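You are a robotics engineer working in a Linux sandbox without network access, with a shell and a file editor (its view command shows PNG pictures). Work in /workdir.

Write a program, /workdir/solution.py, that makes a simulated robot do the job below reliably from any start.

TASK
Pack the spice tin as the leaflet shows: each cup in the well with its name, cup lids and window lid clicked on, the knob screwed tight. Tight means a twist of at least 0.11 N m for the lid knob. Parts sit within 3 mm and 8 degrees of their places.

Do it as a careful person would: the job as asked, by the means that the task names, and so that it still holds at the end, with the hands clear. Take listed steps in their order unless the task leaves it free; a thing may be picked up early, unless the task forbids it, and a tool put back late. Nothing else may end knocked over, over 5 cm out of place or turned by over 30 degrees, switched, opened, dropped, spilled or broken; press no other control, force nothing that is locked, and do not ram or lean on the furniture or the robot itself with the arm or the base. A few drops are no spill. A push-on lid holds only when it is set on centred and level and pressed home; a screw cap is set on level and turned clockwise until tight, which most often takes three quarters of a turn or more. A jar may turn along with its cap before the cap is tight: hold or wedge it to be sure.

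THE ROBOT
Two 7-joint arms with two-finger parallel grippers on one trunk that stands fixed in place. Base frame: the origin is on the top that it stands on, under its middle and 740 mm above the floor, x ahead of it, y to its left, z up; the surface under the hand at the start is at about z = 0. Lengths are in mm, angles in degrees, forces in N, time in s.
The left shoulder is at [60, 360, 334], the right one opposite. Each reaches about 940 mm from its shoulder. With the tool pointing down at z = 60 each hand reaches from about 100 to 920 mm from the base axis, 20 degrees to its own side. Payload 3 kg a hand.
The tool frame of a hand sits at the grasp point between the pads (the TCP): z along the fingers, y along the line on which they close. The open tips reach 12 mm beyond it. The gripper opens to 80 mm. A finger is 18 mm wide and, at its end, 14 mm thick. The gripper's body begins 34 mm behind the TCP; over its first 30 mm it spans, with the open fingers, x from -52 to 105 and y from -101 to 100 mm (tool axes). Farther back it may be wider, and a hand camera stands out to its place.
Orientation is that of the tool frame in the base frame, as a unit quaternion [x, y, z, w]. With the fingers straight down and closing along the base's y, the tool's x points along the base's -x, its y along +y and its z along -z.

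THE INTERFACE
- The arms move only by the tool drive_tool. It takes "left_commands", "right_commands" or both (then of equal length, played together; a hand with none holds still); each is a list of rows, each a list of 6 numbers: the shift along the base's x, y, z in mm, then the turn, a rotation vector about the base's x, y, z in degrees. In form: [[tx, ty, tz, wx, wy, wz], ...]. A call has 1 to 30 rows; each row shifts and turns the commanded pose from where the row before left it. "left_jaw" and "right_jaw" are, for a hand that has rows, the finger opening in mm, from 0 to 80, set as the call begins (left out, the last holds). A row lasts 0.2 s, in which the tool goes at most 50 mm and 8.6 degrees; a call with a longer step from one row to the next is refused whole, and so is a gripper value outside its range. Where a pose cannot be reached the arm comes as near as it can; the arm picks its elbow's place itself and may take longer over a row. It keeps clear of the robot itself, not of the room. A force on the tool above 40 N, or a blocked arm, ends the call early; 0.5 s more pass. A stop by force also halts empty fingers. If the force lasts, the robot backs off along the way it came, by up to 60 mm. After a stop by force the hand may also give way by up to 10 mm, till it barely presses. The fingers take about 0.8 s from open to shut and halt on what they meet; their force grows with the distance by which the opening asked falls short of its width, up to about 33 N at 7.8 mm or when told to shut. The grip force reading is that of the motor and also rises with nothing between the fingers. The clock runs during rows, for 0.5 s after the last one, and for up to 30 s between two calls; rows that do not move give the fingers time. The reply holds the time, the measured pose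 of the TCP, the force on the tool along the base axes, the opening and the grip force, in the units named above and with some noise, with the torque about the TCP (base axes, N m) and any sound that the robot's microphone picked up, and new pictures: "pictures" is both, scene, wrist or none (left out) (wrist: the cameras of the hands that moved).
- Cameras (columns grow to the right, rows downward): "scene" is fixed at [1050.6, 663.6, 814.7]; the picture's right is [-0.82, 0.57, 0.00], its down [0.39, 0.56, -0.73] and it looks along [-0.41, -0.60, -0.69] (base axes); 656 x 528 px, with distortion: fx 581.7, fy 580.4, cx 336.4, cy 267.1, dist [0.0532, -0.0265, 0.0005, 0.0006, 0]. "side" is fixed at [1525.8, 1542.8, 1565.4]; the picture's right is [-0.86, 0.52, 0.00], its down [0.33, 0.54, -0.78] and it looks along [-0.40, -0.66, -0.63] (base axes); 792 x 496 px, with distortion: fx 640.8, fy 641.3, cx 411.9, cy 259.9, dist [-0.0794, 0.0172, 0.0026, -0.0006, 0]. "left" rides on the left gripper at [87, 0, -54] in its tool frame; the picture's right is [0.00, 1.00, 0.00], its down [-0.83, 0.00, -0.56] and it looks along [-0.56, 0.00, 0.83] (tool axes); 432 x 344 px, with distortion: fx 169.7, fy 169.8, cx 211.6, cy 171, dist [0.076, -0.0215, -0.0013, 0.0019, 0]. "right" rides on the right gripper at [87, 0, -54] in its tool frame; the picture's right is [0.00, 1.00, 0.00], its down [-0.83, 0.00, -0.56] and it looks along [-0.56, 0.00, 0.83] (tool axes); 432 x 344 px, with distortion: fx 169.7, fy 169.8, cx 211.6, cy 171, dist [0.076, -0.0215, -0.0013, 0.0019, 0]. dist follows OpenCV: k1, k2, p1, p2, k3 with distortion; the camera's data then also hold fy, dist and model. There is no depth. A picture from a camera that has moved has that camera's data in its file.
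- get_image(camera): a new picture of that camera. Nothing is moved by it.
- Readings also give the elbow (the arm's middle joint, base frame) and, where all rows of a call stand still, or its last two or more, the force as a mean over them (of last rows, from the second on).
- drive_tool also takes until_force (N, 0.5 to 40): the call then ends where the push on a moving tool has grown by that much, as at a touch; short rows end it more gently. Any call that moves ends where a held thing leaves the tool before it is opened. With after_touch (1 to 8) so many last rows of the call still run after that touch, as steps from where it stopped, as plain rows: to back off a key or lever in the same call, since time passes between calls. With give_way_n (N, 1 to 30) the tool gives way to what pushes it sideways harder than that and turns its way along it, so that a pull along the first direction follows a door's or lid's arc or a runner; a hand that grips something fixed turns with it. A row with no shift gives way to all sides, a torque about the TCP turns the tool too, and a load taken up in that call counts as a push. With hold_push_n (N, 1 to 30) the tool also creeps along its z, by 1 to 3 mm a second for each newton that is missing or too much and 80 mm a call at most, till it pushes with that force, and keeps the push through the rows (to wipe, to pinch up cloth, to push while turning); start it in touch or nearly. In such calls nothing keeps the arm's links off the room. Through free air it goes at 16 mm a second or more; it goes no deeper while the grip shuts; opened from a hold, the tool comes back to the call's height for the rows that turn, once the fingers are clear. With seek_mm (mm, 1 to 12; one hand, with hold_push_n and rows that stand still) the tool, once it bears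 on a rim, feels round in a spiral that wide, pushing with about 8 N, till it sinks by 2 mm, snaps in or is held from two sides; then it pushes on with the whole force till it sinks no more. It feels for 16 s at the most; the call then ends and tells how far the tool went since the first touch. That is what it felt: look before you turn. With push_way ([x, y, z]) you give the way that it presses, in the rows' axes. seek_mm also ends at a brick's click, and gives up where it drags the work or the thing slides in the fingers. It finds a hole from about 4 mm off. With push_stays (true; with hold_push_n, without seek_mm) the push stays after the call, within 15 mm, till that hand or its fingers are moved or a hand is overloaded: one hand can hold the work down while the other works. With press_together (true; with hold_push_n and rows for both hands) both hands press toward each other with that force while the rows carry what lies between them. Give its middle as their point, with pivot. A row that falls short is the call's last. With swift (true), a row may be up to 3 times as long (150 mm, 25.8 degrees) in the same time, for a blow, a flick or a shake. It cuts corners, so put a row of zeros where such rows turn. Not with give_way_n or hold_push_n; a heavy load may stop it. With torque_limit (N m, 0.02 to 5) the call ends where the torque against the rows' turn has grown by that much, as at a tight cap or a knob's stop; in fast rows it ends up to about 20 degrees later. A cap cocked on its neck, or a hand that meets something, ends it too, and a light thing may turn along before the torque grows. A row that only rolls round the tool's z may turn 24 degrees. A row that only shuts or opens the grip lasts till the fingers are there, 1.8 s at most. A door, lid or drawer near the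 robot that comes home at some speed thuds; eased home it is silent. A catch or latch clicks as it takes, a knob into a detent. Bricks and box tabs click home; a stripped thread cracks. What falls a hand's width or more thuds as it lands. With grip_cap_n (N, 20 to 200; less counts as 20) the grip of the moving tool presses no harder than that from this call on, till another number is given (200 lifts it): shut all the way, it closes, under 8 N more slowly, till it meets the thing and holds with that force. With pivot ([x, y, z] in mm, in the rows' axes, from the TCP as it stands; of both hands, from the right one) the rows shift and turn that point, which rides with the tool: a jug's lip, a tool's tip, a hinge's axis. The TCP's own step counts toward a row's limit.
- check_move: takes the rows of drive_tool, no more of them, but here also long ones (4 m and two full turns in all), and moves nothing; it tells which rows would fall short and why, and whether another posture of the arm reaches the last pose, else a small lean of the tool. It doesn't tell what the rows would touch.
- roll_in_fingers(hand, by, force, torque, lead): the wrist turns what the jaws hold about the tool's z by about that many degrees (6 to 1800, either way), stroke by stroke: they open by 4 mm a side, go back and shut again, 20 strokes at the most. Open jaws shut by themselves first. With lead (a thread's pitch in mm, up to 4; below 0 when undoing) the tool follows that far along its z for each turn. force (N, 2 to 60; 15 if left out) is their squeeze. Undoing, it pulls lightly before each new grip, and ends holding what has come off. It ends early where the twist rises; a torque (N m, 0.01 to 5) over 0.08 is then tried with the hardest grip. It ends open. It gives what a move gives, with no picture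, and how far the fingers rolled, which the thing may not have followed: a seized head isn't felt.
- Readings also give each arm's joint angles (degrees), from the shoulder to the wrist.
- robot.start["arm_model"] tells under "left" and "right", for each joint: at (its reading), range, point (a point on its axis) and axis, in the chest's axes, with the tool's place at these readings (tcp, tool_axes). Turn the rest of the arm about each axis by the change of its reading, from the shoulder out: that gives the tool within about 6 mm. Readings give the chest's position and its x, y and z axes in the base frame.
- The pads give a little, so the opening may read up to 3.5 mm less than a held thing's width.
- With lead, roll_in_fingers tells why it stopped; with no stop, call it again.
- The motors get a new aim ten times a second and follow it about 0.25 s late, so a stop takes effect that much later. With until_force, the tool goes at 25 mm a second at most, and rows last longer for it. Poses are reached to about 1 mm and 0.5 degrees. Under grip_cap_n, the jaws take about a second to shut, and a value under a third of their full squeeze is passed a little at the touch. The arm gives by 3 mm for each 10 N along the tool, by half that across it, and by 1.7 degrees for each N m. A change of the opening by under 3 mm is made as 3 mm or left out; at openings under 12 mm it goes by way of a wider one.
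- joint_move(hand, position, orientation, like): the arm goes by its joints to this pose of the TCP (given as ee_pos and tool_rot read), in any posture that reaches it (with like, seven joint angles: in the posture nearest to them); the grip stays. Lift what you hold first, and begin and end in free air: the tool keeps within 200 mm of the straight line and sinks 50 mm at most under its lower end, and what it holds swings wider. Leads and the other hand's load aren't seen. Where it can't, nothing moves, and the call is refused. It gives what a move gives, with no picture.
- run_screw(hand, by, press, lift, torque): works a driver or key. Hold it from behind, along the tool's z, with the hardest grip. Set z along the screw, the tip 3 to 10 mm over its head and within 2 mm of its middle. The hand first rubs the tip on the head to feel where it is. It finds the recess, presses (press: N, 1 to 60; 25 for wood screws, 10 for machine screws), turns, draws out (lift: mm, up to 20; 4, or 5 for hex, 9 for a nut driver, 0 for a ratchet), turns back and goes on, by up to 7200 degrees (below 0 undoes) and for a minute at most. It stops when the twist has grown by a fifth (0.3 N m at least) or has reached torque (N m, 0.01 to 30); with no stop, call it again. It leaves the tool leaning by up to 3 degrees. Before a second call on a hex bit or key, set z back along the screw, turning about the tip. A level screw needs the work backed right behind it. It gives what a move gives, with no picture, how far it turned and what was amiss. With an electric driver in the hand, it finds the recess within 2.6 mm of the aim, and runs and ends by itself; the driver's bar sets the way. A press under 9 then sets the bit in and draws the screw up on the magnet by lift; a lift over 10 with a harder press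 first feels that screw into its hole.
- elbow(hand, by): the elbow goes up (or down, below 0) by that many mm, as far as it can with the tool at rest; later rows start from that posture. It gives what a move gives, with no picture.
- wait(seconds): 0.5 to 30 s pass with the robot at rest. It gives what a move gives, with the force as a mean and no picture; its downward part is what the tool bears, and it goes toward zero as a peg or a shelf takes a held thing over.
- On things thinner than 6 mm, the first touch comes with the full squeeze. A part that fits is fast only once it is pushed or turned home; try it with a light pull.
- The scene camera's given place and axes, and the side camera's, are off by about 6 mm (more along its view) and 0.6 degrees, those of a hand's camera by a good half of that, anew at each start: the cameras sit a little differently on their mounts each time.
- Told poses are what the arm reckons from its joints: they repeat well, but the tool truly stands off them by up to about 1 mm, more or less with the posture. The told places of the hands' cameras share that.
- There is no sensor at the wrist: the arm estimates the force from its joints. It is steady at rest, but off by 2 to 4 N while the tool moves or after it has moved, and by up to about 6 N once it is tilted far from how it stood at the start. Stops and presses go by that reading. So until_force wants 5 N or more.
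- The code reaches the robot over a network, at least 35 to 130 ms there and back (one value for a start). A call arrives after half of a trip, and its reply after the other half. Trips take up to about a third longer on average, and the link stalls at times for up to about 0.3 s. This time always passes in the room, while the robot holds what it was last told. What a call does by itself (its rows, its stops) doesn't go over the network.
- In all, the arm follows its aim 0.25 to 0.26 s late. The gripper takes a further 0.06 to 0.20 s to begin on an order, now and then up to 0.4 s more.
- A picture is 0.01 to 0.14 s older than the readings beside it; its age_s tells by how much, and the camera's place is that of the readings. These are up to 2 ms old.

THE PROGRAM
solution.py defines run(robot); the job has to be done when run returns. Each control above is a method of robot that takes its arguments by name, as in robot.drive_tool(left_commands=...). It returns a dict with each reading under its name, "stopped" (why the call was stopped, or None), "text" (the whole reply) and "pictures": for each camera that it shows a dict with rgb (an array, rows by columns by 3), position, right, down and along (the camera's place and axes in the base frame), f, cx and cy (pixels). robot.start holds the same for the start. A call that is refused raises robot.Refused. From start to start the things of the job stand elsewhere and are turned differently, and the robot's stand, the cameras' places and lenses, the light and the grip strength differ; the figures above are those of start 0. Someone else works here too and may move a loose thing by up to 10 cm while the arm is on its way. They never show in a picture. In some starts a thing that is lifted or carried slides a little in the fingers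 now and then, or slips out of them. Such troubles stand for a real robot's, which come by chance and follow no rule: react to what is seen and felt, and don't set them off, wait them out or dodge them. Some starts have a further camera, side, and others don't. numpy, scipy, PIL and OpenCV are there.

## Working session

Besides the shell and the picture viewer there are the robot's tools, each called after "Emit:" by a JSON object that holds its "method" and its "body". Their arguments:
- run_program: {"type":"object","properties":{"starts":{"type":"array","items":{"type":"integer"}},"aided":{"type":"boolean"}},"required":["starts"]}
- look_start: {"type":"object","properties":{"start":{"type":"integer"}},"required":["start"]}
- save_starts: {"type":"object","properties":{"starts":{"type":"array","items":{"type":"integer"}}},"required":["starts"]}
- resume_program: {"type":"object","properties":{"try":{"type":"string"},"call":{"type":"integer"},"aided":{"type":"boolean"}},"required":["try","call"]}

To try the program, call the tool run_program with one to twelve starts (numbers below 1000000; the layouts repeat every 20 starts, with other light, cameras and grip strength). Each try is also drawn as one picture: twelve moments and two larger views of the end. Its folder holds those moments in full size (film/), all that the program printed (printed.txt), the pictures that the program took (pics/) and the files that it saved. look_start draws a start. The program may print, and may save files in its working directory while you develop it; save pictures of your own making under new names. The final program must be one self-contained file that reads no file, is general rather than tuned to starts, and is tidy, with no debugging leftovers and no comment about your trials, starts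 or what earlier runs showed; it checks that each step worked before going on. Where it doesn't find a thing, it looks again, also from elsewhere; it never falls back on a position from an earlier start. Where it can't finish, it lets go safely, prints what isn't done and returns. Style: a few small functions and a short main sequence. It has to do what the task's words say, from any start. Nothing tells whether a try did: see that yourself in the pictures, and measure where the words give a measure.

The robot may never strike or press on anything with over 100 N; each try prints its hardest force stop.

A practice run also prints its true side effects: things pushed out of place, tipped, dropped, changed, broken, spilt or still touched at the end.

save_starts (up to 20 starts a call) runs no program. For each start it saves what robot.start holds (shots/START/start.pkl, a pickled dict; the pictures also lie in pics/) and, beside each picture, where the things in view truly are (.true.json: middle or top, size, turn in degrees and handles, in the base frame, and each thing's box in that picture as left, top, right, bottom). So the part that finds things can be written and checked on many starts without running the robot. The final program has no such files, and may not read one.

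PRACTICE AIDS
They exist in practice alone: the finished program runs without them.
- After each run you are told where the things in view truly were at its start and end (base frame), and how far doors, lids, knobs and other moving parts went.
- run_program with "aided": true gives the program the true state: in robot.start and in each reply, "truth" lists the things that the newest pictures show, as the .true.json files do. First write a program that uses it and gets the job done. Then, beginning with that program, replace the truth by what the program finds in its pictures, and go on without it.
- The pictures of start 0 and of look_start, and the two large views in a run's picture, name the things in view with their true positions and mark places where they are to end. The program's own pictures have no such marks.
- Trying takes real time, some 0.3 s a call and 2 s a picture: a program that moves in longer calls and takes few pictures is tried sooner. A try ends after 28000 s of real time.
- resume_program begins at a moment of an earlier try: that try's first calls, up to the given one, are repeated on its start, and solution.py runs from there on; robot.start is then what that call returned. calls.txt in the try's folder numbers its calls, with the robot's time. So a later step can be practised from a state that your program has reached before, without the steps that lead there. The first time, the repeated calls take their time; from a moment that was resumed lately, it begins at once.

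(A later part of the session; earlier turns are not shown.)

Emit:
{"method": "run_program", "body": {"starts": [30], "aided": true}}

```text
start 30: the program ran to its end; ended at 324 s after 222 calls; force stops 1, the hardest at 49 N; side effects: none; picture: runs/015_start30/film.png
truly, at the start (base frame, mm): spice tin middle [503.0, -88.0, 41.0], turned 86.0 degrees; turmeric cup middle [717.0, -480.0, 18.0], turned -173.0 degrees; chilli cup middle [630.0, -483.0, 18.0], turned 174.0 degrees; mint cup middle [695.0, -270.0, 18.0], turned 79.0 degrees; cumin cup middle [725.0, -75.0, 18.0], turned 90.0 degrees; salt cup middle [723.0, -191.0, 18.0], turned 82.0 degrees; mustard cup middle [648.0, -355.0, 18.0], turned -20.0 degrees; rock salt cup middle [516.0, -561.0, 18.0], turned -76.0 degrees; inner lid middle [479.0, -346.0, 10.0], turned 92.0 degrees; spice scoop middle [658.0, -134.0, 7.0], turned 75.0 degrees; spice scoop middle [657.0, 18.0, 7.0], turned 82.0 degrees; cup lid middle [727.0, 42.0, 10.0], turned 79.0 degrees; cup lid middle [718.0, 134.0, 10.0], turned 111.0 degrees; cup lid middle [693.0, 233.0, 10.0], turned 109.0 degrees; cup lid middle [696.0, 360.0, 10.0], turned -118.0 degrees; cup lid middle [531.0, 411.0, 10.0], turned 113.0 degrees
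truly, at the end (base frame, mm): spice tin middle [503.0, -88.0, 41.0], turned 86.0 degrees; turmeric cup middle [503.0, -88.0, 22.0], turned -156.0 degrees; chilli cup middle [508.0, -23.0, 22.0], turned -89.0 degrees; mint cup middle [448.0, -51.0, 22.0], turned -164.0 degrees; cumin cup middle [444.0, -118.0, 22.0], turned -114.0 degrees; salt cup middle [500.0, -153.0, 22.0], turned 170.0 degrees; mustard cup middle [620.0, -420.0, 18.0], turned -74.0 degrees; rock salt cup middle [516.0, -561.0, 18.0], turned -76.0 degrees; inner lid middle [479.0, -346.0, 10.0], turned 92.0 degrees; spice scoop middle [658.0, -134.0, 7.0], turned 75.0 degrees; spice scoop middle [657.0, 18.0, 7.0], turned 82.0 degrees; cup lid middle [727.0, 42.0, 10.0], turned 79.0 degrees; cup lid middle [718.0, 134.0, 10.0], turned 111.0 degrees; cup lid middle [693.0, 233.0, 10.0], turned 109.0 degrees; cup lid middle [696.0, 360.0, 10.0], turned -118.0 degrees; cup lid middle [531.0, 411.0, 10.0], turned 113.0 degrees
56 p44 230s]   take salt [ 720.7 -192.8   40.5] short -0.1 [ 720.8 -192.2   40.4]
[157 p44 232s]   width 0.0
[161 p45 236s]  fetch salt right yaw 40 plain True [ 720.7 -192.8] []
[165 p47 241s]  fetch salt right yaw 0 plain True [ 667.5 -217.3] []
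[169 p49 245s]  fetch salt right yaw 0 plain True [ 666.4 -218.2] [(array([ 668.7, -216.5]), 0.68)]
[172 p49 250s]   take salt [ 668.7 -216.5   40.5] short -0.2 [ 669.1 -216.9   40.3]
[173 p49 252s]   width 50.8
[176 p50 257s]   hold [ 1.2  0.1 -0.5] tilt 0.7 0.65
[176 p50 257s]   track (array([500.7, -89.4]), 86.8) 0.57
[181 p50 263s]   entry [ 0.4  0.3 11.6]
[182 p50 265s]   set [ 497.2 -154.4   43.8] gap 0.3 [ 497.  -154.2   49.8] 2.5 
[186 p51 269s]   inspect [0.8 0.7 0.2] tilt 1.9 yaw -0.0 0.5
[186 p51 269s]   inspect flat [-0.   1.3  0. ] 0.45
[188 p52 272s]  fetch mustard right yaw 20 plain True [ 648.4 -355.4] []
[192 p54 276s]  fetch mustard right yaw 20 plain True [ 644.6 -355.2] []
[196 p56 280s]  fetch mustard right yaw 20 plain True [ 645.1 -356.9] []
[200 p58 284s]  fetch mustard right yaw 20 plain True [ 646.9 -357.6] [(array([ 648. , -355.3]), 0.68)]
[203 p58 289s]   take mustard [ 648.  -355.3   40.5] short -0.4 [ 647.3 -354.6   40.1]
[204 p58 291s]   width 51.0
[207 p59 296s]   hold [-0.3  0.5  1.6] tilt 0.8 0.82
[207 p59 296s]   track (array([501.1, -87.5]), 86.3) 0.46
[209 p60 298s]   hold [0.1 0.1 0.4] tilt 0.5 0.8
[209 p60 298s]   track (array([502.6, -88.9]), 86.7) 0.46
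[211 p61 300s]   hold [-0.3  0.3  0. ] tilt 0.2 0.75
[211 p61 300s]   track (array([501.3, -87.8]), 86.5) 0.48
[213 p62 302s]   hold [-0.2 -0.2  0. ] tilt 0.3 0.81
[213 p62 302s]   track (array([501.3, -86.9]), 86.5) 0.45
[215 p63 305s]   hold [ 0.7  0.1 -0.4] tilt 0.1 0.78
[215 p63 305s]   track (array([ 809.9, -279.5]), 86.8) 1.0
Stopped: there is no free place for the cup.
Not done: mustard, rock salt, turmeric lid, chilli lid, mint lid, cumin lid, salt lid, mustard lid, rock salt lid, inner lid, first scoop, second scoop, window lid, knob
[215 p63 305s]   aside [ 619.  -419.5   41.7]
[222 p63 324s] STOP stopped in row 1 (right hand): the force on the tool passed its limit at 49 N (the readings are from after the stop); the commanded pose is now the me 1, the hardest at 49 N
While clearing away: the right arm was stopped: stopped in row 1 (right hand): the force on the tool passed its limit at 49 N (the readings are from after the stop); the commanded pose is now the measured one
[222 p63 324s] END 1, the hardest at 49 N
```

```bash
cd /workdir && wc -l src/*.py dev/*.py && cat build.sh && cat src/a_vision.py
```

```text
  296 src/a_vision.py
   95 src/b_tin.py
  124 src/c_parts.py
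  117 src/d_arm.py
  162 src/e_bench.py
  344 src/f_steps.py
   37 dev/ba0.py
   26 dev/ba1.py
   47 dev/base.py
   36 dev/cam.py
   40 dev/geo.py
   23 dev/lib.py
   16 dev/mont.py
   20 dev/t.py
   30 dev/wrap.py
 1413 total
#!/bin/sh
# dev build: ./build.sh ; final build: ./build.sh final
cd /workdir
if [ "$1" = final ]; then cat src/*.py | grep -v '#DBG' > solution.py; else cat src/*.py dev/wrap.py > solution.py; fi
python3 -m py_compile solution.py && wc -l solution.py
"""Packs the spice tin: cups, cup lids, inner lid, scoops, window lid, knob.

Lengths are in mm, angles in degrees, forces in N. A pose is a 4 x 4 matrix in the base frame; a part's
origin is the middle of its underside.
"""
from dataclasses import dataclass
from functools import cached_property

import cv2
import numpy as np
from scipy.optimize import least_squares
from scipy.spatial.transform import Rotation


class Trouble(Exception):
    """A step did not work."""


class Slipped(Trouble):
    """The thing has left the fingers."""


# ---------------------------------------------------------------- geometry

def pose(position, yaw=0.0):
    matrix = np.eye(4)
    matrix[:3, :3] = Rotation.from_euler("z", yaw, degrees=True).as_matrix()
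    matrix[:len(position), 3] = position
    return matrix


def nudged(matrix, change):
    """The pose shifted by change[:3] and turned about its origin by change[3:], in base axes."""
    result = matrix.copy()
    result[:3, 3] += change[:3]
    if len(change) > 3:
        result[:3, :3] = Rotation.from_rotvec(change[3:6], degrees=True).as_matrix() @ matrix[:3, :3]
    return result


def raised(matrix, z):
    return nudged(matrix, [0, 0, z - matrix[2, 3]])


def carry(matrix, points):
    return points @ matrix[:3, :3].T + matrix[:3, 3]


def heading(vector):
    return np.degrees(np.arctan2(vector[1], vector[0]))


def yaw_of(matrix):
    return heading(matrix[:, 0])


def tilt_of(matrix):
    return np.degrees(np.arccos(min(1.0, abs(matrix[2, 2]))))


def along(yaw):
    return np.array([np.cos(np.radians(yaw)), np.sin(np.radians(yaw))])


def wrap(angle, period=360):
    return (angle + period / 2) % period - period / 2


def apart(a, b):
    """The level distance between two poses."""
    return np.linalg.norm(a[:2, 3] - b[:2, 3])


# ---------------------------------------------------------------- outlines
# An outline has one row a point: x, y, z, the level normal that leads off the material, and its sort.

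TOP, MARK, FOOT = -1, 0, 1


def circle(radius, z, sort=TOP, middle=(0, 0)):
    """A round edge; a negative radius is the edge of a hole."""
    count = int(np.clip(3 * abs(radius), 36, 200))
    out = along(np.arange(count) * 360 / count).T
    return np.c_[out * abs(radius) + middle, np.full(count, z), out * np.sign(radius), np.full(count, sort)]


def line(start, end, z, sort=TOP):
    """A straight edge with the material on its left."""
    way = np.subtract(end, start, dtype=float)
    count = max(3, int(np.linalg.norm(way) / 1.5))
    points = start + way * ((np.arange(count) + 0.5) / count)[:, None]
    normal = np.array([way[1], -way[0]]) / np.linalg.norm(way)
    return np.c_[points, np.tile([z, *normal, sort], (count, 1))]


def mirrored(outline, axis):
    twin = outline.copy()
    twin[:, [axis, axis + 3]] *= -1
    return np.vstack([outline, twin])


def moved(outline, where):
    return np.c_[carry(where, outline[:, :3]), outline[:, 3:5] @ where[:2, :2].T, outline[:, 5]]


def drum(where, radius, height):
    """Points round an upright cylinder at a pose."""
    return carry(where, np.vstack([circle(radius, 0), circle(radius, height)])[:, :3])


# ---------------------------------------------------------------- pictures

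class View:
    """A picture of a hand's camera, with the camera's place corrected by the error of its mount."""

    def __init__(self, picture, tool, opening, mount):
        self.picture, self.tool = picture, tool
        self.lens = np.array([picture["f"], picture["fy"]])
        self.middle = np.array([picture["cx"], picture["cy"]])
        self.remount(mount)
        self.rgb = picture["rgb"].astype(np.float32)
        smooth = cv2.GaussianBlur(self.rgb, (0, 0), 0.7)
        self.slopes = [cv2.Sobel(smooth, -1, 1 - axis, axis, scale=1 / 8) for axis in (0, 1)]
        self.grain = 1.5 * np.percentile(np.linalg.norm(self.slopes[0], axis=2), 40) + 0.3
        self.free = np.zeros(self.rgb.shape[:2], np.uint8)
        self.free[3:-40, 3:-3] = 1
        for side in (-1, 1):
            for depth, thick, half in (((13.5, -10), 15.5, 10.5), ((-8, -30), 32, 13)):
                corners = [(x, side * (opening / 2 + y), z) for x in (-half, half) for y in (-1, thick) for z in depth]
                self.hide(carry(tool, np.array(corners)))

    def remount(self, mount):
        told = Rotation.from_matrix(np.array([self.picture[axis] for axis in ("right", "down", "along")]).T)
        self.eye = self.picture["position"] + told.apply(mount[:3])
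        self.axes = (told * Rotation.from_rotvec(mount[3:], degrees=True)).as_matrix()
        return self

    def hide(self, points):
        """Leaves out the part of the picture that the body around these points covers."""
        cv2.fillConvexPoly(self.free, cv2.convexHull(self.project(points).round().astype(np.int32)), 0)

    def project(self, points):
        seen = (points - self.eye) @ self.axes
        x, y = (seen[..., axis] / np.maximum(seen[..., 2], 1.0) for axis in (0, 1))
        k1, k2, p1, p2, k3 = self.picture["dist"]
        r2 = np.minimum(x * x + y * y, 3.2)
        gain = 1 + r2 * (k1 + r2 * (k2 + r2 * k3))
        bent = [x * gain + 2 * p1 * x * y + p2 * (r2 + 2 * x * x), y * gain + p1 * (r2 + 2 * y * y) + 2 * p2 * x * y]
        return np.clip(np.stack(bent, -1) * self.lens + self.middle, -2000, 2000)

    def shows(self, points):
        return sample(self.free, self.project(points)) > 0

    def colours(self, points):
        return sample(self.rgb, self.project(points))

    def crossing(self, points, z):
        """Where the lines of sight to the points pass the height z."""
        share = (z - points[..., 2:]) / (self.eye[2] - points[..., 2:])
        return (points + share * (self.eye - points))[..., :2]

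    def ground(self, z, step):
        """A level grid at height z over the part of the table that the picture shows well."""
        height = self.eye[2] - z
        middle = self.eye[:2] + 0.7 * height * self.axes[:2, 2]
        ticks = np.arange(-1.3 * height - 20, 1.3 * height + 20, step)
        x, y = np.meshgrid(middle[0] + ticks, middle[1] + ticks)
        return np.dstack([x, y, np.full_like(x, z)])

    @cached_property
    def table_distance(self):
        """For each pixel, how far it lies outside the bluish table top and the things amid it."""
        colour = tint(cv2.GaussianBlur(self.rgb, (0, 0), 2))
        blueness = colour[..., 1] - 0.5 * colour[..., 0]
        table = (blueness > np.percentile(blueness[self.free > 0], 75) - 0.14) & (self.free > 0)
        table = cv2.morphologyEx(table.astype(np.uint8), cv2.MORPH_OPEN, np.ones((5, 5)))
        borders = cv2.findContours(table, cv2.RETR_EXTERNAL, cv2.CHAIN_APPROX_SIMPLE)[0]
        table = cv2.drawContours(0 * table, [border for border in borders if cv2.contourArea(border) > 2000], -1, 1, -1)
        table = cv2.morphologyEx(table, cv2.MORPH_CLOSE, np.ones((15, 15)))
        return cv2.distanceTransform(1 - table, cv2.DIST_L2, 3)

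    def off_table(self, points):
        """Zero where the table is seen behind a point, so that nothing tall stands there; else up to 60."""
        return np.where(self.shows(points), np.minimum(sample(self.table_distance, self.project(points)), 60), 60)

    def slant(self, point):
        return np.linalg.norm(point[:2] - self.eye[:2]) / (self.eye[2] - point[2])


def sample(image, pixels):
    grid = np.atleast_2d(pixels).astype(np.float32)
    grid = grid.reshape(-1, grid.shape[-2], 2)
    return cv2.remap(image, grid, None, cv2.INTER_LINEAR).reshape(pixels.shape[:-1] + image.shape[2:])


def find_rings(view, radii, z, least=0.4, step=1.5):
    """The places, each with its score, where the picture shows concentric level circles of these radii."""
    grid = view.ground(z, step)
    shown = cv2.erode(view.shows(grid).astype(np.float32), np.ones((3, 3)))
    pixels = view.project(grid)
    pixels_x, pixels_y = np.gradient(pixels, axis=1), np.gradient(pixels, axis=0)
    du, dv = (sample(slope, pixels) for slope in view.slopes)
    gx, gy = (du * way[..., :1] + dv * way[..., 1:] for way in (pixels_x, pixels_y))
    sharp = (du * du + dv * dv).sum(2)
    weight = shown * sharp / (sharp + (2 * view.grain) ** 2) / ((gx * gx + gy * gy).sum(2) + 1e-6)
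    ticks = np.arange(-int(max(radii) / step) - 3, int(max(radii) / step) + 4) * step
    x, y = np.meshgrid(ticks, ticks)
    band = sum(np.exp(-((np.hypot(x, y) - radius) / step) ** 2) / radius for radius in radii)
    band, angle = band / band.sum(), 2 * np.arctan2(y, x)

    def swept(field, kernel):
        return cv2.filter2D(field.astype(np.float32), -1, kernel.astype(np.float32), borderType=cv2.BORDER_CONSTANT)

    score = swept((gx * gx - gy * gy).sum(2) * weight, band * np.cos(angle))
    score += swept(2 * (gx * gy).sum(2) * weight, band * np.sin(angle))
    score /= np.maximum(swept(shown, band), 0.8 if max(radii) < 50 else 0.45)
    peaks = (score > least) & (score == cv2.dilate(score, np.ones((17, 17))))
    return sorted(zip(score[peaks], map(tuple, grid[peaks][:, :2])), reverse=True)


def find_edges(view, points, normals, reach):
    """For each outline point: the edge nearest to it in the picture, its direction, and if there is one."""
    pixels = view.project(points)
    run = view.project(points + np.cross([0, 0, 0.2], normals)) - pixels
    across = np.c_[run[:, 1], -run[:, 0]] / (np.linalg.norm(run, axis=1)[:, None] + 1e-9)
    spread = np.maximum(reach * np.abs(((view.project(points + normals) - pixels) * across).sum(1)), 0.8)
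    ticks = np.linspace(-2.5, 2.5, 41)
    probes = pixels[:, None] + across[:, None] * (spread[:, None] * ticks)[..., None]
    du, dv = (sample(slope, probes) for slope in view.slopes)
    nu, nv = across[:, None, :1], across[:, None, 1:]
    strength = np.sqrt(np.maximum(((du * nu + dv * nv) ** 2 - (du * nv - dv * nu) ** 2).sum(2), 0))
    strength = cv2.GaussianBlur(strength, (7, 1), 1.2)
    crest = (strength[:, 1:-1] >= strength[:, :-2]) & (strength[:, 1:-1] > strength[:, 2:])
    merit = crest * (strength[:, 1:-1] > 1.7 * view.grain) * np.sqrt(strength[:, 1:-1]) * np.exp(-ticks[1:-1] ** 2 / 2)
    rows, best = np.arange(len(points)), merit.argmax(1) + 1
    before, peak, after = (strength[rows, best + offset] for offset in (-1, 0, 1))
    fine = np.clip((before - after) / (2 * (before - 2 * peak + after) - 1e-9), -0.5, 0.5)
    return pixels + across * (spread * (ticks[best] + fine / 8))[:, None], across, merit.max(1) > 0


def in_sight(view, outline, where):
    """The points of an outline at a pose that this view shows as clean edges."""
    points, normals = carry(where, outline[:, :3]), outline[:, 3:5] @ where[:3, :2].T
    toward = view.eye - points
    facing = (toward * normals).sum(1) / np.abs(toward @ where[:3, 2])
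    keep = view.shows(points) & (facing * outline[:, 5] > -0.04)
    return outline[keep], points[keep], normals[keep]


def adjust(scene, spreads, reaches):
    """Finds the changes for which the outlines of scene(changes) lie on the edges of their pictures.

    scene gives a list of (view, outline, pose); spreads say how large each change may well be.
    Returns the changes and the share of the outlines' points that met an edge.
    """
    spreads, change, quality = np.array(spreads, float), np.zeros(len(spreads)), 0.0
    for reach in reaches:
        marks, count = [], 0
        for view, outline, where in scene(change):
            outline, points, normals = in_sight(view, outline, where)
            count += len(points)
            pixels, across, found = find_edges(view, points, normals, reach) if len(points) else [points] * 3
            marks.append([values[found] for values in (outline[:, :3], pixels, across)] if len(points) else None)
        if sum(len(mark[0]) for mark in marks if mark) < 12:
            return change, 0.0

        def misses(scaled):
            return np.concatenate([((view.project(carry(where, mark[0])) - mark[1]) * mark[2]).sum(1)
                                   for (view, _, where), mark in zip(scene(scaled * spreads), marks) if mark])

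        def robust(scaled):
            miss, soft = misses(scaled), max(0.35, 0.5 * reach)
            return np.r_[np.sign(miss) * soft * np.sqrt(np.log1p((miss / soft) ** 2)), 0.7 * scaled]

        scaled = least_squares(robust, change / spreads, method="lm", xtol=1e-4, ftol=1e-4).x
        change, quality = scaled * spreads, (np.abs(misses(scaled)) < 0.8).sum() / count
    return change, quality


def fit(view, outline, guess, spreads=(5, 5, 0, 0, 0, 0), reaches=(2, 1.2, 0.8, 0.8)):
    """The pose near guess at which the outline lies on the picture's edges, and how well it does."""
    loose = np.nonzero(spreads)[0]

    def changed(change):
        full = np.zeros(6)
        full[loose] = change
        return nudged(guess, full)

    change, quality = adjust(lambda change: [(view, outline, changed(change))], np.take(spreads, loose), reaches)
    return changed(change), quality


def tint(rgb):
    """Red and blue against green, and a fifth of the brightness, as logarithms."""
    logs = np.log(rgb + 4.0) - np.log(132)
    return np.stack([logs[..., 0] - logs[..., 1], logs[..., 2] - logs[..., 1], logs.mean(-1) / 5], -1)
```

```bash
cd /workdir && cat src/b_tin.py src/c_parts.py
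```

```text
# ---------------------------------------------------------------- the tin

SPICES = {"turmeric": (0.29, -1.10, -0.08), "chilli": (0.87, -0.18, -0.18), "mint": (-0.21, -0.52, -0.14),
          "cumin": (0.30, -0.36, -0.14), "salt": (0.02, -0.03, 0.04), "mustard": (0.07, -0.05, -0.24),
          "rock salt": (0.33, -0.05, -0.08)}
WELLS = dict(zip(SPICES, [np.zeros(2)] + [66 * along(60 * place) for place in range(6)]))
TIN_RADIUS, TIN_RIM, TIN_LEDGE, TIN_FLOOR, WELL_TOP = 107.0, 82.0, 58.0, 4.0, 12.0
TIN_OUTLINE = np.vstack([circle(105.9, 82.2), circle(-104.5, 82.2, MARK)])


def well_pose(tin, name, z=TIN_FLOOR):
    return tin @ pose([*WELLS[name], z])


def seen_inside(view, tin, outline):
    """The part of an outline in the tin that its wall does not hide."""
    passing = view.crossing(carry(tin, outline[:, :3]), TIN_RIM)
    return outline[np.linalg.norm(passing - tin[:2, 3], axis=1) < TIN_RADIUS - 4]


def label_outline(view, tin, filled=()):
    """The edges of the labels, but for what the wells' rings and the cups hide."""
    labels = np.vstack([circle(24.8, TIN_FLOOR, MARK, middle) for middle in WELLS.values()])
    points = carry(tin, labels[:, :3])

    def off_wells(z, names):
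        return np.array([np.linalg.norm(view.crossing(points, z) - well_pose(tin, name)[:2, 3], axis=1)
                         for name in names]).reshape(-1, len(points)).min(0, initial=99)

    clear = (off_wells(WELL_TOP + 1, SPICES) < 26.5) & (off_wells(20, filled) > 28) & (off_wells(40, filled) > 28)
    return seen_inside(view, tin, labels[clear])


def find_open_tin(view, filled=(), step=2.0):
    """The pose at which the colours of the labels, or of the cups on them, are seen best, or None."""
    grid, margin = view.ground(TIN_FLOOR, step), 34
    ticks = np.arange(-13, 14) * step
    disc = (np.hypot(*np.meshgrid(ticks, ticks)) < 24).astype(np.float32)
    likeness = {}
    for name, colour in SPICES.items():
        points = grid + [0, 0, 30 * (name in filled)]
        miss = np.linalg.norm(tint(view.colours(points)) - colour, axis=-1)
        alike = (np.exp(-(miss / 0.25) ** 2) * view.shows(points)).astype(np.float32)
        likeness[name] = np.pad(cv2.filter2D(alike, -1, disc / disc.sum()), margin)
    size, best = len(grid), (1.8, None)
    for yaw in range(0, 360, 3):
        match = 0
        for name in SPICES:
            column, row = np.round(well_pose(pose([0, 0], yaw), name)[:2, 3] / step).astype(int) + margin
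            match = match + likeness[name][row:row + size, column:column + size]
        if match.max() > best[0]:
            best = match.max(), pose(grid.reshape(-1, 3)[match.argmax(), :2], yaw)
    return best[1]


def sight_labels(view):
    """The pose of the empty tin as a camera with an unknown error sees it, or None."""
    tin = find_open_tin(view)
    if tin is None:
        return None
    ray = (view.eye - tin[:3, 3]) / view.eye[2]
    tries = [fit(view, label_outline(view, tin), nudged(tin, ray * rise), (5, 5, 4, 0, 0, 4), (2, 1.5, 1, 1))
             for rise in (-9, -4.5, 0, 4.5, 9)]
    tin, quality = max(tries, key=lambda result: result[1])
    return tin if quality > 0.7 else None


def calibrate(views):
    """The error of a camera's mount and the tin's pose, from views of the empty tin from several sides."""
    middles = np.array([[*middle, TIN_FLOOR] for middle in WELLS.values()])
    sightings = [(view, tin, view.project(carry(tin, middles)))
                 for view in views if (tin := sight_labels(view)) is not None]
    if len(sightings) < 3:
        raise Trouble("the tin's labels were not seen from enough sides")
    first = pose(sightings[0][1][:2, 3], yaw_of(sightings[0][1]))
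    spreads = np.array([4, 4, 4, 0.4, 0.4, 0.4, 20, 20, 5])

    def tin_at(values):
        return nudged(first, [values[6], values[7], 0, 0, 0, values[8]])

    def misses(values):
        return np.concatenate([(view.remount(values[:6]).project(carry(tin_at(values), middles)) - pixels).ravel()
                               for view, _, pixels in sightings] + [values / spreads])

    rough = least_squares(misses, np.zeros(9), loss="soft_l1").x
    labels = [label_outline(view.remount(rough[:6]), tin_at(rough)) for view, _, _ in sightings]
    change, quality = adjust(lambda change: [(view.remount((rough + change)[:6]), outline, tin_at(rough + change))
                                             for (view, _, _), outline in zip(sightings, labels)],
                             spreads, (1.5, 1, 0.8, 0.8))
    if quality < 0.6:
        raise Trouble("the views of the tin do not agree")
    trace('calibrated', (rough + change)[:6], quality, len(sightings))  #DBG
    return (rough + change)[:6], tin_at(rough + change)


# ---------------------------------------------------------------- the loose parts

@dataclass(eq=False)
class Kind:
    name: str
    outline: np.ndarray
    rings: tuple    # the radii of the circles that it is found by, and their height
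    radius: float
    height: float
    grip: tuple     # where the TCP takes it, in its own axes
    width: float    # what the hand reads when it holds it
    opening: float  # the opening with which the hand comes
    hover: float    # the height of the TCP from which it and its place are looked at


CRADLE_OFFSET, INNER_PLATE, CUP_LID_SEAT, WINDOW_SEAT = 48.0, 4.0, 30.3, 72.0
KNOB_START, KNOB_PITCH, KNOB_TWIST = 30.7, 1.0, 0.2
BODY_OVER_RIM = 49.5
CRADLE = mirrored(mirrored(np.vstack([
    line((42.8, 0), (42.8, 13), 8.9), line((42, 13.45), (16, 13.45), 8.9),
    line((16, 10.6), (39, 10.6), 8.9), line((39.9, 10), (39.9, 0), 8.9)]), 0), 1)
CRADLES = mirrored(moved(CRADLE, pose([0, CRADLE_OFFSET])), 1)
SCOOP_OUTLINE = mirrored(np.vstack([
    line((37.3, 0), (37.3, 4), 12), line((37.6, 0), (37.6, 4), 1.2, FOOT),
    line((34, 5.7), (-3, 5.7), 10.6), line((34, 5.9), (-3, 5.9), 2, FOOT),
    line((-10, 8.9), (-33, 8.9), 9.5), line((-12, 8.9), (-30, 8.9), 2.4, FOOT),
    line((-33, 6.9), (-16, 6.9), 12.8), line((-11.3, 4), (-11.3, 0), 12.4, MARK),
    line((-37.7, 4), (-37.7, 0), 1, FOOT)]), 1)

CUP = Kind("cup", np.vstack([circle(-24.2, 35.6, MARK), circle(25.7, 35), circle(25.9, 30.3, FOOT),
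                             circle(26.2, 4, FOOT)]), ((25.8, 23.8), 35.5), 26, 36, (0, 0, 40.5), 51, 68, 135)
CUP_LID = Kind("cup lid", np.vstack([circle(26.2, 9, MARK), circle(-20.3, 9, MARK), circle(6.4, 19.3)]),
               ((26.2, 20.3), 9), 26, 20, (0, 0, 23), 12.5, 30, 135)
INNER_LID = Kind("inner lid", np.vstack([circle(102.8, 4.2), circle(-95.9, 4.2, MARK), CRADLES]), ((102.8, 95.9), 4),
                 103, 19, (0, 0, 18.5), 16.8, 36, 145)
SCOOP = Kind("scoop", SCOOP_OUTLINE, None, 39, 13, (4.5, 0, 14.5), 10.9, 30, 125)
WINDOW_LID = Kind("window lid", np.vstack([circle(107.7, 14.7), circle(-84.7, 14.7, MARK)]), ((107.7, 84.7), 14.7),
                  108, 40, (0, 0, 29), 19.1, 40, 155)
KNOB = Kind("knob", np.vstack([circle(14.6, 21.7), circle(14.6, 13.7, FOOT)]), ((14.6,), 20),
            15, 24, (0, 0, 22), 28.4, 48, 155)
CUP_RIM = CUP.outline[CUP.outline[:, 2] > 30]
KINDS = CUP, CUP_LID, INNER_LID, SCOOP, WINDOW_LID, KNOB


@dataclass(eq=False)
class Thing:
    kind: Kind
    name: str
    pose: np.ndarray
    score: float


def cradles_yaw(view, lid):
    """The inner lid's pose, turned to where its red cradles are seen."""
    walls = np.c_[CRADLES[:, :2] - 1.5 * CRADLES[:, 3:5], CRADLES[:, 2]]
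    points = np.array([carry(lid @ pose([0, 0], yaw), walls) for yaw in range(180)])
    redness = np.clip(tint(view.colours(points))[..., 0], 0, 0.6) * view.shows(points)
    return lid @ pose([0, 0], redness.mean(1).argmax())


def find_scoops(view, z=0):
    """The poses of slim wooden things of a scoop's length; x leads from the bowl to the handle."""
    grid = view.ground(z + 8, 1.0)
    colour = tint(view.colours(grid))
    wood = (colour[..., 0] - colour[..., 1] > 0.38) & (colour[..., 1] < -0.15) & view.shows(grid)
    count, blobs, stats, _ = cv2.connectedComponentsWithStats(wood.astype(np.uint8))
    for blob in range(1, count):
        if 600 < stats[blob, cv2.CC_STAT_AREA] < 2400:
            points = grid[blobs == blob][:, :2]
            way = np.linalg.svd(points - points.mean(0), full_matrices=False)[2]
            length, width = ((points - points.mean(0)) @ way.T).T
            if 66 < np.ptp(length) < 92 and np.ptp(width) < 34:
                middle = (length.min() + length.max()) / 2
                ends = [width[(np.abs(length - middle - side * 20) < 10)].std() for side in (-1, 1)]
                yield pose([*(points.mean(0) + middle * way[0]), z], heading(way[0] * np.sign(ends[0] - ends[1])))


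def candidates(view, kind):
    """Rough poses on the table, each with a score, at which a thing of this kind may stand."""
    if kind is SCOOP:
        return [(0.9, guess) for guess in find_scoops(view)]
    found = [(score, pose(middle)) for score, middle in find_rings(view, *kind.rings, least=0.5)[:12]]
    return [(score, cradles_yaw(view, guess)) for score, guess in found] if kind is INNER_LID else found


def colour_of(view, where, radius, z):
    return np.median(tint(view.colours(drum(where @ pose([0, 0, z]), radius, 0))), 0)


def spice_of(view, cup):
    colour = colour_of(view, cup, 9, 33)
    return min(SPICES, key=lambda name: np.linalg.norm(colour - SPICES[name]))


def is_dark(view, knob):
    return colour_of(view, knob, 8, 22)[2] < colour_of(view, knob, 32, 0)[2] - 0.07


def distinct(things):
    """Of things that overlap, the one seen best."""
    kept = []
    for thing in sorted(things, key=lambda thing: -thing.score - 0.2 * (thing.kind is not KNOB)):
        reaches = [10 if item.kind is SCOOP else 0.8 * item.kind.radius for item in [thing] + kept]
        if all(apart(thing.pose, other.pose) > reaches[0] + reach for other, reach in zip(kept, reaches[1:])):
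            kept.append(thing)
    return kept


def find_things(view):
    """The loose parts that stand on the table in a picture."""
    things = []
    for kind in KINDS:
        for score, guess in candidates(view, kind):
            slant = view.slant(guess[:3, 3])
            on_table = (view.off_table(drum(guess, kind.radius + 8, 0)) == 0).mean() > 0.25
            if slant > 1.15 or not on_table or kind is KNOB and not is_dark(view, guess):
                continue
            where, quality = fit(view, kind.outline, guess, (5, 5, 0, 0, 0, 4 * (kind in (SCOOP, INNER_LID))))
            if quality > 0.5 and score + quality > 1.25:
                name = spice_of(view, where) if kind is CUP else kind.name
                things.append(Thing(kind, name, where, (score + quality) / 2 - 0.1 * slant))
    return distinct(things)
```

```bash
cd /workdir && cat src/d_arm.py src/e_bench.py
```

```text
# ---------------------------------------------------------------- the arms

TRAVEL, REACH, WRIST_RANGE = 135.0, 788.0, (-105.0, 195.0)
STILL = [0.0] * 6


def hand_pose(position, yaw, lean=0.0):
    """The fingers point down and the camera is on the side away from yaw; a lean lifts the camera."""
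    matrix = pose(position, yaw)
    matrix[:3, :3] = matrix[:3, :3] @ Rotation.from_euler("y", 180 + lean, degrees=True).as_matrix()
    return matrix


def hand_yaw(tool):
    return heading(tool[:, 1]) - 90


def hand_points(opening):
    """Points on the fingers, the gripper's body and the camera, in the tool's axes."""
    fingers = [(x, side * (opening / 2 + y), z) for x in (-9, 9) for side in (-1, 1)
               for y, z in ((0, 12.5), (14, 12.5), (14, 2), (20, -8), (26, -20))]
    body = [(side * x, y, z) for y in np.linspace(-101, 101, 13) for side in (-1, 1) for x, z in ((21, -34), (31, -52))]
    fittings = [(x, y, z) for y in (-22, 0, 22)
                for x, z in ((-52, -45), (-52, -70), (40, -62), (60, -62), (77, -53), (95, -49), (112, -62))]
    return np.array(fingers + body + fittings)


class Arm:
    def __init__(self, robot, name):
        self.robot, self.name, self.side = robot, name, 1 if name == "left" else -1
        self.shoulder = np.array([60.0, 360.0 * self.side])
        self.mount, self.sounds = np.zeros(6), ""
        self.held, self.grip = None, None
        self.read(robot.start)

    def read(self, reply):
        self.tool = pose(reply[self.name + "_ee_pos"])
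        self.tool[:3, :3] = Rotation.from_quat(reply[self.name + "_tool_rot"]).as_matrix()
        self.opening, self.push = reply[self.name + "_opening"], reply[self.name + "_contact_force"][2]
        self.stopped = reply.get("stopped") or ""
        self.sounds += str(reply.get("heard") or "")

    def look(self):
        picture = self.robot.get_image(camera=self.name)["pictures"][self.name]
        return View(picture, self.tool, self.opening, self.mount)

    def bearing(self, tool):
        return heading(tool[:2, 3] - self.shoulder)

    def wrist(self, tool):
        """The hand's turn against the line from the shoulder, counted as the last joint runs."""
        return wrap(self.side * (self.bearing(tool) - hand_yaw(tool)) - 45) + 45

    def upright(self, position, wrist):
        return hand_pose(position, self.bearing(pose(position)) - self.side * wrist)

    def reaches(self, tool):
        wrist_point = tool[:2, 3] - 210 * tool[:2, 2]
        return (np.linalg.norm(wrist_point - self.shoulder) < REACH
                and WRIST_RANGE[0] < self.wrist(tool) < WRIST_RANGE[1])

    def rows(self, start, goal, step):
        """Rows from one pose to another that turn the way round which the wrist allows."""
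        turn = self.bearing(goal) - self.bearing(start) - self.side * (self.wrist(goal) - self.wrist(start))
        first, last = (Rotation.from_matrix(end[:3, :3]) for end in (start, goal))
        tipping = (Rotation.from_euler("z", -turn, degrees=True) * last * first.inv()).as_rotvec(degrees=True)
        shift = goal[:3, 3] - start[:3, 3]
        count = int(max(np.linalg.norm(shift) / step, np.hypot(turn, np.linalg.norm(tipping)) / 8)) + 1
        shares = np.linspace(0, 1, count + 1)
        turns = (Rotation.from_euler("z", turn * shares, degrees=True)
                 * Rotation.from_rotvec(np.outer(shares, tipping), degrees=True))
        return np.c_[np.tile(shift / count, (count, 1)), (turns[1:] * turns[:-1].inv()).as_rotvec(degrees=True)].tolist()

    def drive(self, rows, jaw=None, **options):
        """Plays the rows till they end or are stopped; notices when the hand has lost its load."""
        if jaw is not None:
            options[self.name + "_jaw"] = float(jaw)
        for start in range(0, len(rows), 30):
            self.read(self.robot.drive_tool(**{self.name + "_commands": rows[start:start + 30]}, **options))
            if self.held and ("left the tool" in self.stopped or self.opening < self.held.kind.width / 2):
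                kind, self.held = self.held.kind, None
                raise Slipped(f"the {kind.name} slipped out of the fingers")
            if self.stopped:
                break

    def go(self, *goals, step=40.0, within=3.0, rest=0, jaw=None):
        """Moves through free air by these poses, and makes up for what is missing at the last."""
        for _ in range(4):
            path = [self.tool, *goals]
            self.drive(sum((self.rows(*leg, step) for leg in zip(path, path[1:])), []) + [STILL] * rest, jaw)
            if self.stopped:
                raise Trouble(f"the {self.name} arm was stopped: {self.stopped}")
            goals, miss = goals[-1:], np.linalg.norm(self.tool[:3, 3] - goals[-1][:3, 3])
            if miss < within:
                return
        if miss > 3:
            raise Trouble(f"the {self.name} arm does not get to its place")

    def rise(self, z, step=15.0):
        if self.tool[2, 3] < z - 3:
            self.go(raised(self.tool, z), step=step, within=15)

    def feel_down(self, z, step=2.0):
        """Lowers the tool to a height, or till it touches; returns how far above that height it is."""
        self.drive(self.rows(self.tool, raised(self.tool, z), step), until_force=7.0)
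        return self.tool[2, 3] - z

    def ease(self):
        if self.push > 3:
            self.drive([[0, 0, (self.push - 1) / 2.8, 0, 0, 0]])

    def let_go(self, opening):
        self.ease()
        self.held = None
        self.drive([STILL] * 3, jaw=opening)


# ---------------------------------------------------------------- what stands where

class Bench:
    """The two arms and what they have seen: the tin, what is packed in it, and the loose things."""

    def __init__(self, robot):
        self.arms = self.left, self.right = Arm(robot, "left"), Arm(robot, "right")
        self.tin, self.packed = None, {}
        self.things, self.overviews = [], []

    def filled(self):
        return [name for name in SPICES if name in self.packed]

    def park(self, arm):
        beside = 0 if self.tin is None else arm.side * self.tin[1, 3] + 380
        home = hand_pose([470, arm.side * max(360, beside), 330], 0)
        if np.abs(arm.tool - home).max() > 10:
            self.travel(arm, home)

    def use(self, arm):
        self.park(self.right if arm is self.left else self.left)
        return arm

    def travel(self, arm, goal, **options):
        """Goes above the things to a pose, and turns the hand only well away from the table's borders."""
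        arm.rise(TRAVEL + 15 * ("window lid" in self.packed))
        middle, path = 0 if self.tin is None else self.tin[1, 3], []
        if apart(arm.tool, goal) > 60 or abs(arm.wrist(goal) - arm.wrist(arm.tool)) > 25:
            for end in (arm.tool, goal):
                inward = np.array([max(end[0, 3], 460), np.clip(end[1, 3], middle - 420, middle + 420)]) - end[:2, 3]
                if np.any(inward):
                    path.append(raised(nudged(end, [*inward, 0]), max(end[2, 3], TRAVEL)))
        arm.go(*path, goal, **options)

    def look_from(self, arm, tool, **options):
        self.travel(arm, tool, rest=2, **options)
        return arm.look()

    def notice(self, view):
        """Brings the list of loose things up to date with a picture; returns those that it shows."""
        view.hide(drum(self.tin, TIN_RADIUS + 2, TIN_RIM + 3))
        found = [thing for thing in find_things(view) if apart(thing.pose, self.tin) > TIN_RADIUS]

        def gone(thing):
            plain = view.shows(drum(thing.pose, min(thing.kind.radius, 60), thing.kind.height)).all()
            return plain and view.slant(thing.pose[:3, 3]) < 0.75 or any(
                apart(thing.pose, other.pose) < 25 and other.score > thing.score - 0.15 for other in found)

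        self.things = distinct([thing for thing in self.things if not gone(thing)] + found)
        return [thing for thing in found if thing in self.things]

    def survey(self, arm, outward=False):
        """Looks over the table on this arm's side of the tin, ahead or toward the table's end."""
        self.use(arm)
        if outward:
            stations = [(x, y, 230, -85, 0) for x, y in ((620, 170), (620, 340), (620, 480), (400, 480), (400, 300))]
        else:
            stations = [(620, y, 215, 0, 0) for y in (100, 290, 480)] + [(440, y, 225, 0, 20) for y in (480, 270)]
        for x, y, z, wrist, lean in stations:
            position = [x, self.tin[1, 3] + arm.side * y, z]
            view = self.look_from(arm, arm.upright(position, wrist) if outward else hand_pose(position, 0, lean), jaw=80)
            self.overviews.append(view)
            self.notice(view)
        trace('survey', [(t.name, t.pose[:2, 3].round(), round(float(t.score), 2)) for t in self.things])  #DBG

    def recall(self, name):
        """The loose thing of this name that is next to take; looks over the table again if none is known."""
        for arm, outward in [(arm, outward) for outward in (False, True) for arm in self.arms[::-1]] + [(None, None)]:
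            known = [thing for thing in self.things if thing.name == name]
            if known:
                best = max(thing.score for thing in known)
                return min((thing for thing in known if thing.score > best - 0.12),
                           key=lambda thing: apart(thing.pose, self.tin))
            if arm:
                self.survey(arm, outward)
        raise Trouble(f"no {name} is to be seen on the table")

    def off_table(self, points):
        return np.min([view.off_table(points) for view in self.overviews], axis=0)

    def clearance(self, tool, opening, taken):
        """How far the hand at this pose stays from the tin and from the loose things but one."""
        points = carry(tool, hand_points(opening))
        drums = [(self.tin, TIN_RADIUS + 1, TIN_RIM + 5 * ("window lid" in self.packed))]
        for thing in self.things:
            if thing is not taken and apart(thing.pose, tool) < 250:
                body = {SCOOP: 22, WINDOW_LID: 15, INNER_LID: 9}.get(thing.kind)
                drums.append((thing.pose, 22 if thing.kind is SCOOP else thing.kind.radius,
                              body if body and thing.kind is not SCOOP else thing.kind.height))
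                drums.append((thing.pose, 10, thing.kind.height))
        return min(np.maximum(np.linalg.norm(points[:, :2] - where[:2, 3], axis=1) - radius, points[:, 2] - top).min()
                   for where, radius, top in drums)

    def intrusion(self, tool):
        """How far the hand at this pose stands out toward the leaflet or beyond the table's ends."""
        points = carry(tool, hand_points(60))
        points = points[(points[:, 0] < 420) | (np.abs(points[:, 1] - self.tin[1, 3]) > 480)]
        points[:, 0] = np.minimum(points[:, 0], 560)
        return self.off_table(points).max() if len(points) else 0.0

    def tin_outline(self, view, tin):
        """The edges that the tin shows from above, with what is packed in it so far."""
        if "window lid" in self.packed:
            return moved(WINDOW_LID.outline, self.packed["window lid"])
        if "inner lid" in self.packed:
            inside = [moved(INNER_LID.outline, self.packed["inner lid"])]
        else:
            inside = [moved(CUP_LID.outline, self.packed[name + " lid"]) if name + " lid" in self.packed
                      else moved(CUP_RIM, self.packed[name]) for name in self.filled()]
            inside.append(label_outline(view, tin, self.filled()))
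        return np.vstack([TIN_OUTLINE, seen_inside(view, tin, np.vstack(inside))])

    def tin_guesses(self, view):
        yield self.tin
        if "inner lid" not in self.packed and (guess := find_open_tin(view, self.filled())) is not None:
            yield guess
        rings = ((107.7, 84.7), WINDOW_SEAT + 14.7) if "window lid" in self.packed else ((105.2,), TIN_RIM)
        for _, middle in find_rings(view, *rings, least=0.3)[:2]:
            for turn in sorted(range(-28, 29, 4), key=abs):
                yield pose(middle, yaw_of(self.tin) + turn)

    def track(self, view):
        """Finds the tin in a picture, where it was or elsewhere; tells whether it did."""
        spreads = (5, 5, 0, 0, 0, 3 * ("window lid" not in self.packed))
        best = (None, 0.0)
        for guess in self.tin_guesses(view):
            best = max(best, fit(view, self.tin_outline(view, guess), guess, spreads), key=lambda result: result[1])
            if best[1] > 0.6:
                break
        trace('  track', None if best[0] is None else (best[0][:2, 3], round(yaw_of(best[0]), 1)), round(best[1], 2))  #DBG
        if best[1] > 0.5:
            self.tin = best[0]
        return best[1] > 0.5


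def find_tin(bench, arm):
    """Looks for the empty tin, first in the middle of the table and then beside it."""
    for x, y in ((540, -40), (640, -40), (540, 200), (540, -200), (440, 0)):
        tin = find_open_tin(bench.look_from(arm, hand_pose([x, y, 290], 0, 10), jaw=80))
        if tin is not None:
            return tin
    raise Trouble("the tin is not to be seen")


def true_up(bench, arm):
    """Learns the error of this arm's camera mount from the labels in the empty tin."""
    for attempt in range(3):
        if bench.tin is None or attempt:
            bench.tin = find_tin(bench, bench.use(arm))
        bench.use(arm)
        views = []
        for wrist, z in ((-90, 135), (-25, 190), (45, 108), (115, 190), (180, 108)):
            tool = arm.upright([*bench.tin[:2, 3], z], wrist)
            views.append(bench.look_from(arm, nudged(tool, [*(35 * along(hand_yaw(tool))), 0]), jaw=80))
        try:
            arm.mount, bench.tin = calibrate(views)
            return
        except Trouble:
            continue
    raise Trouble(f"the {arm.name} camera could not be trued up on the tin's labels")
```

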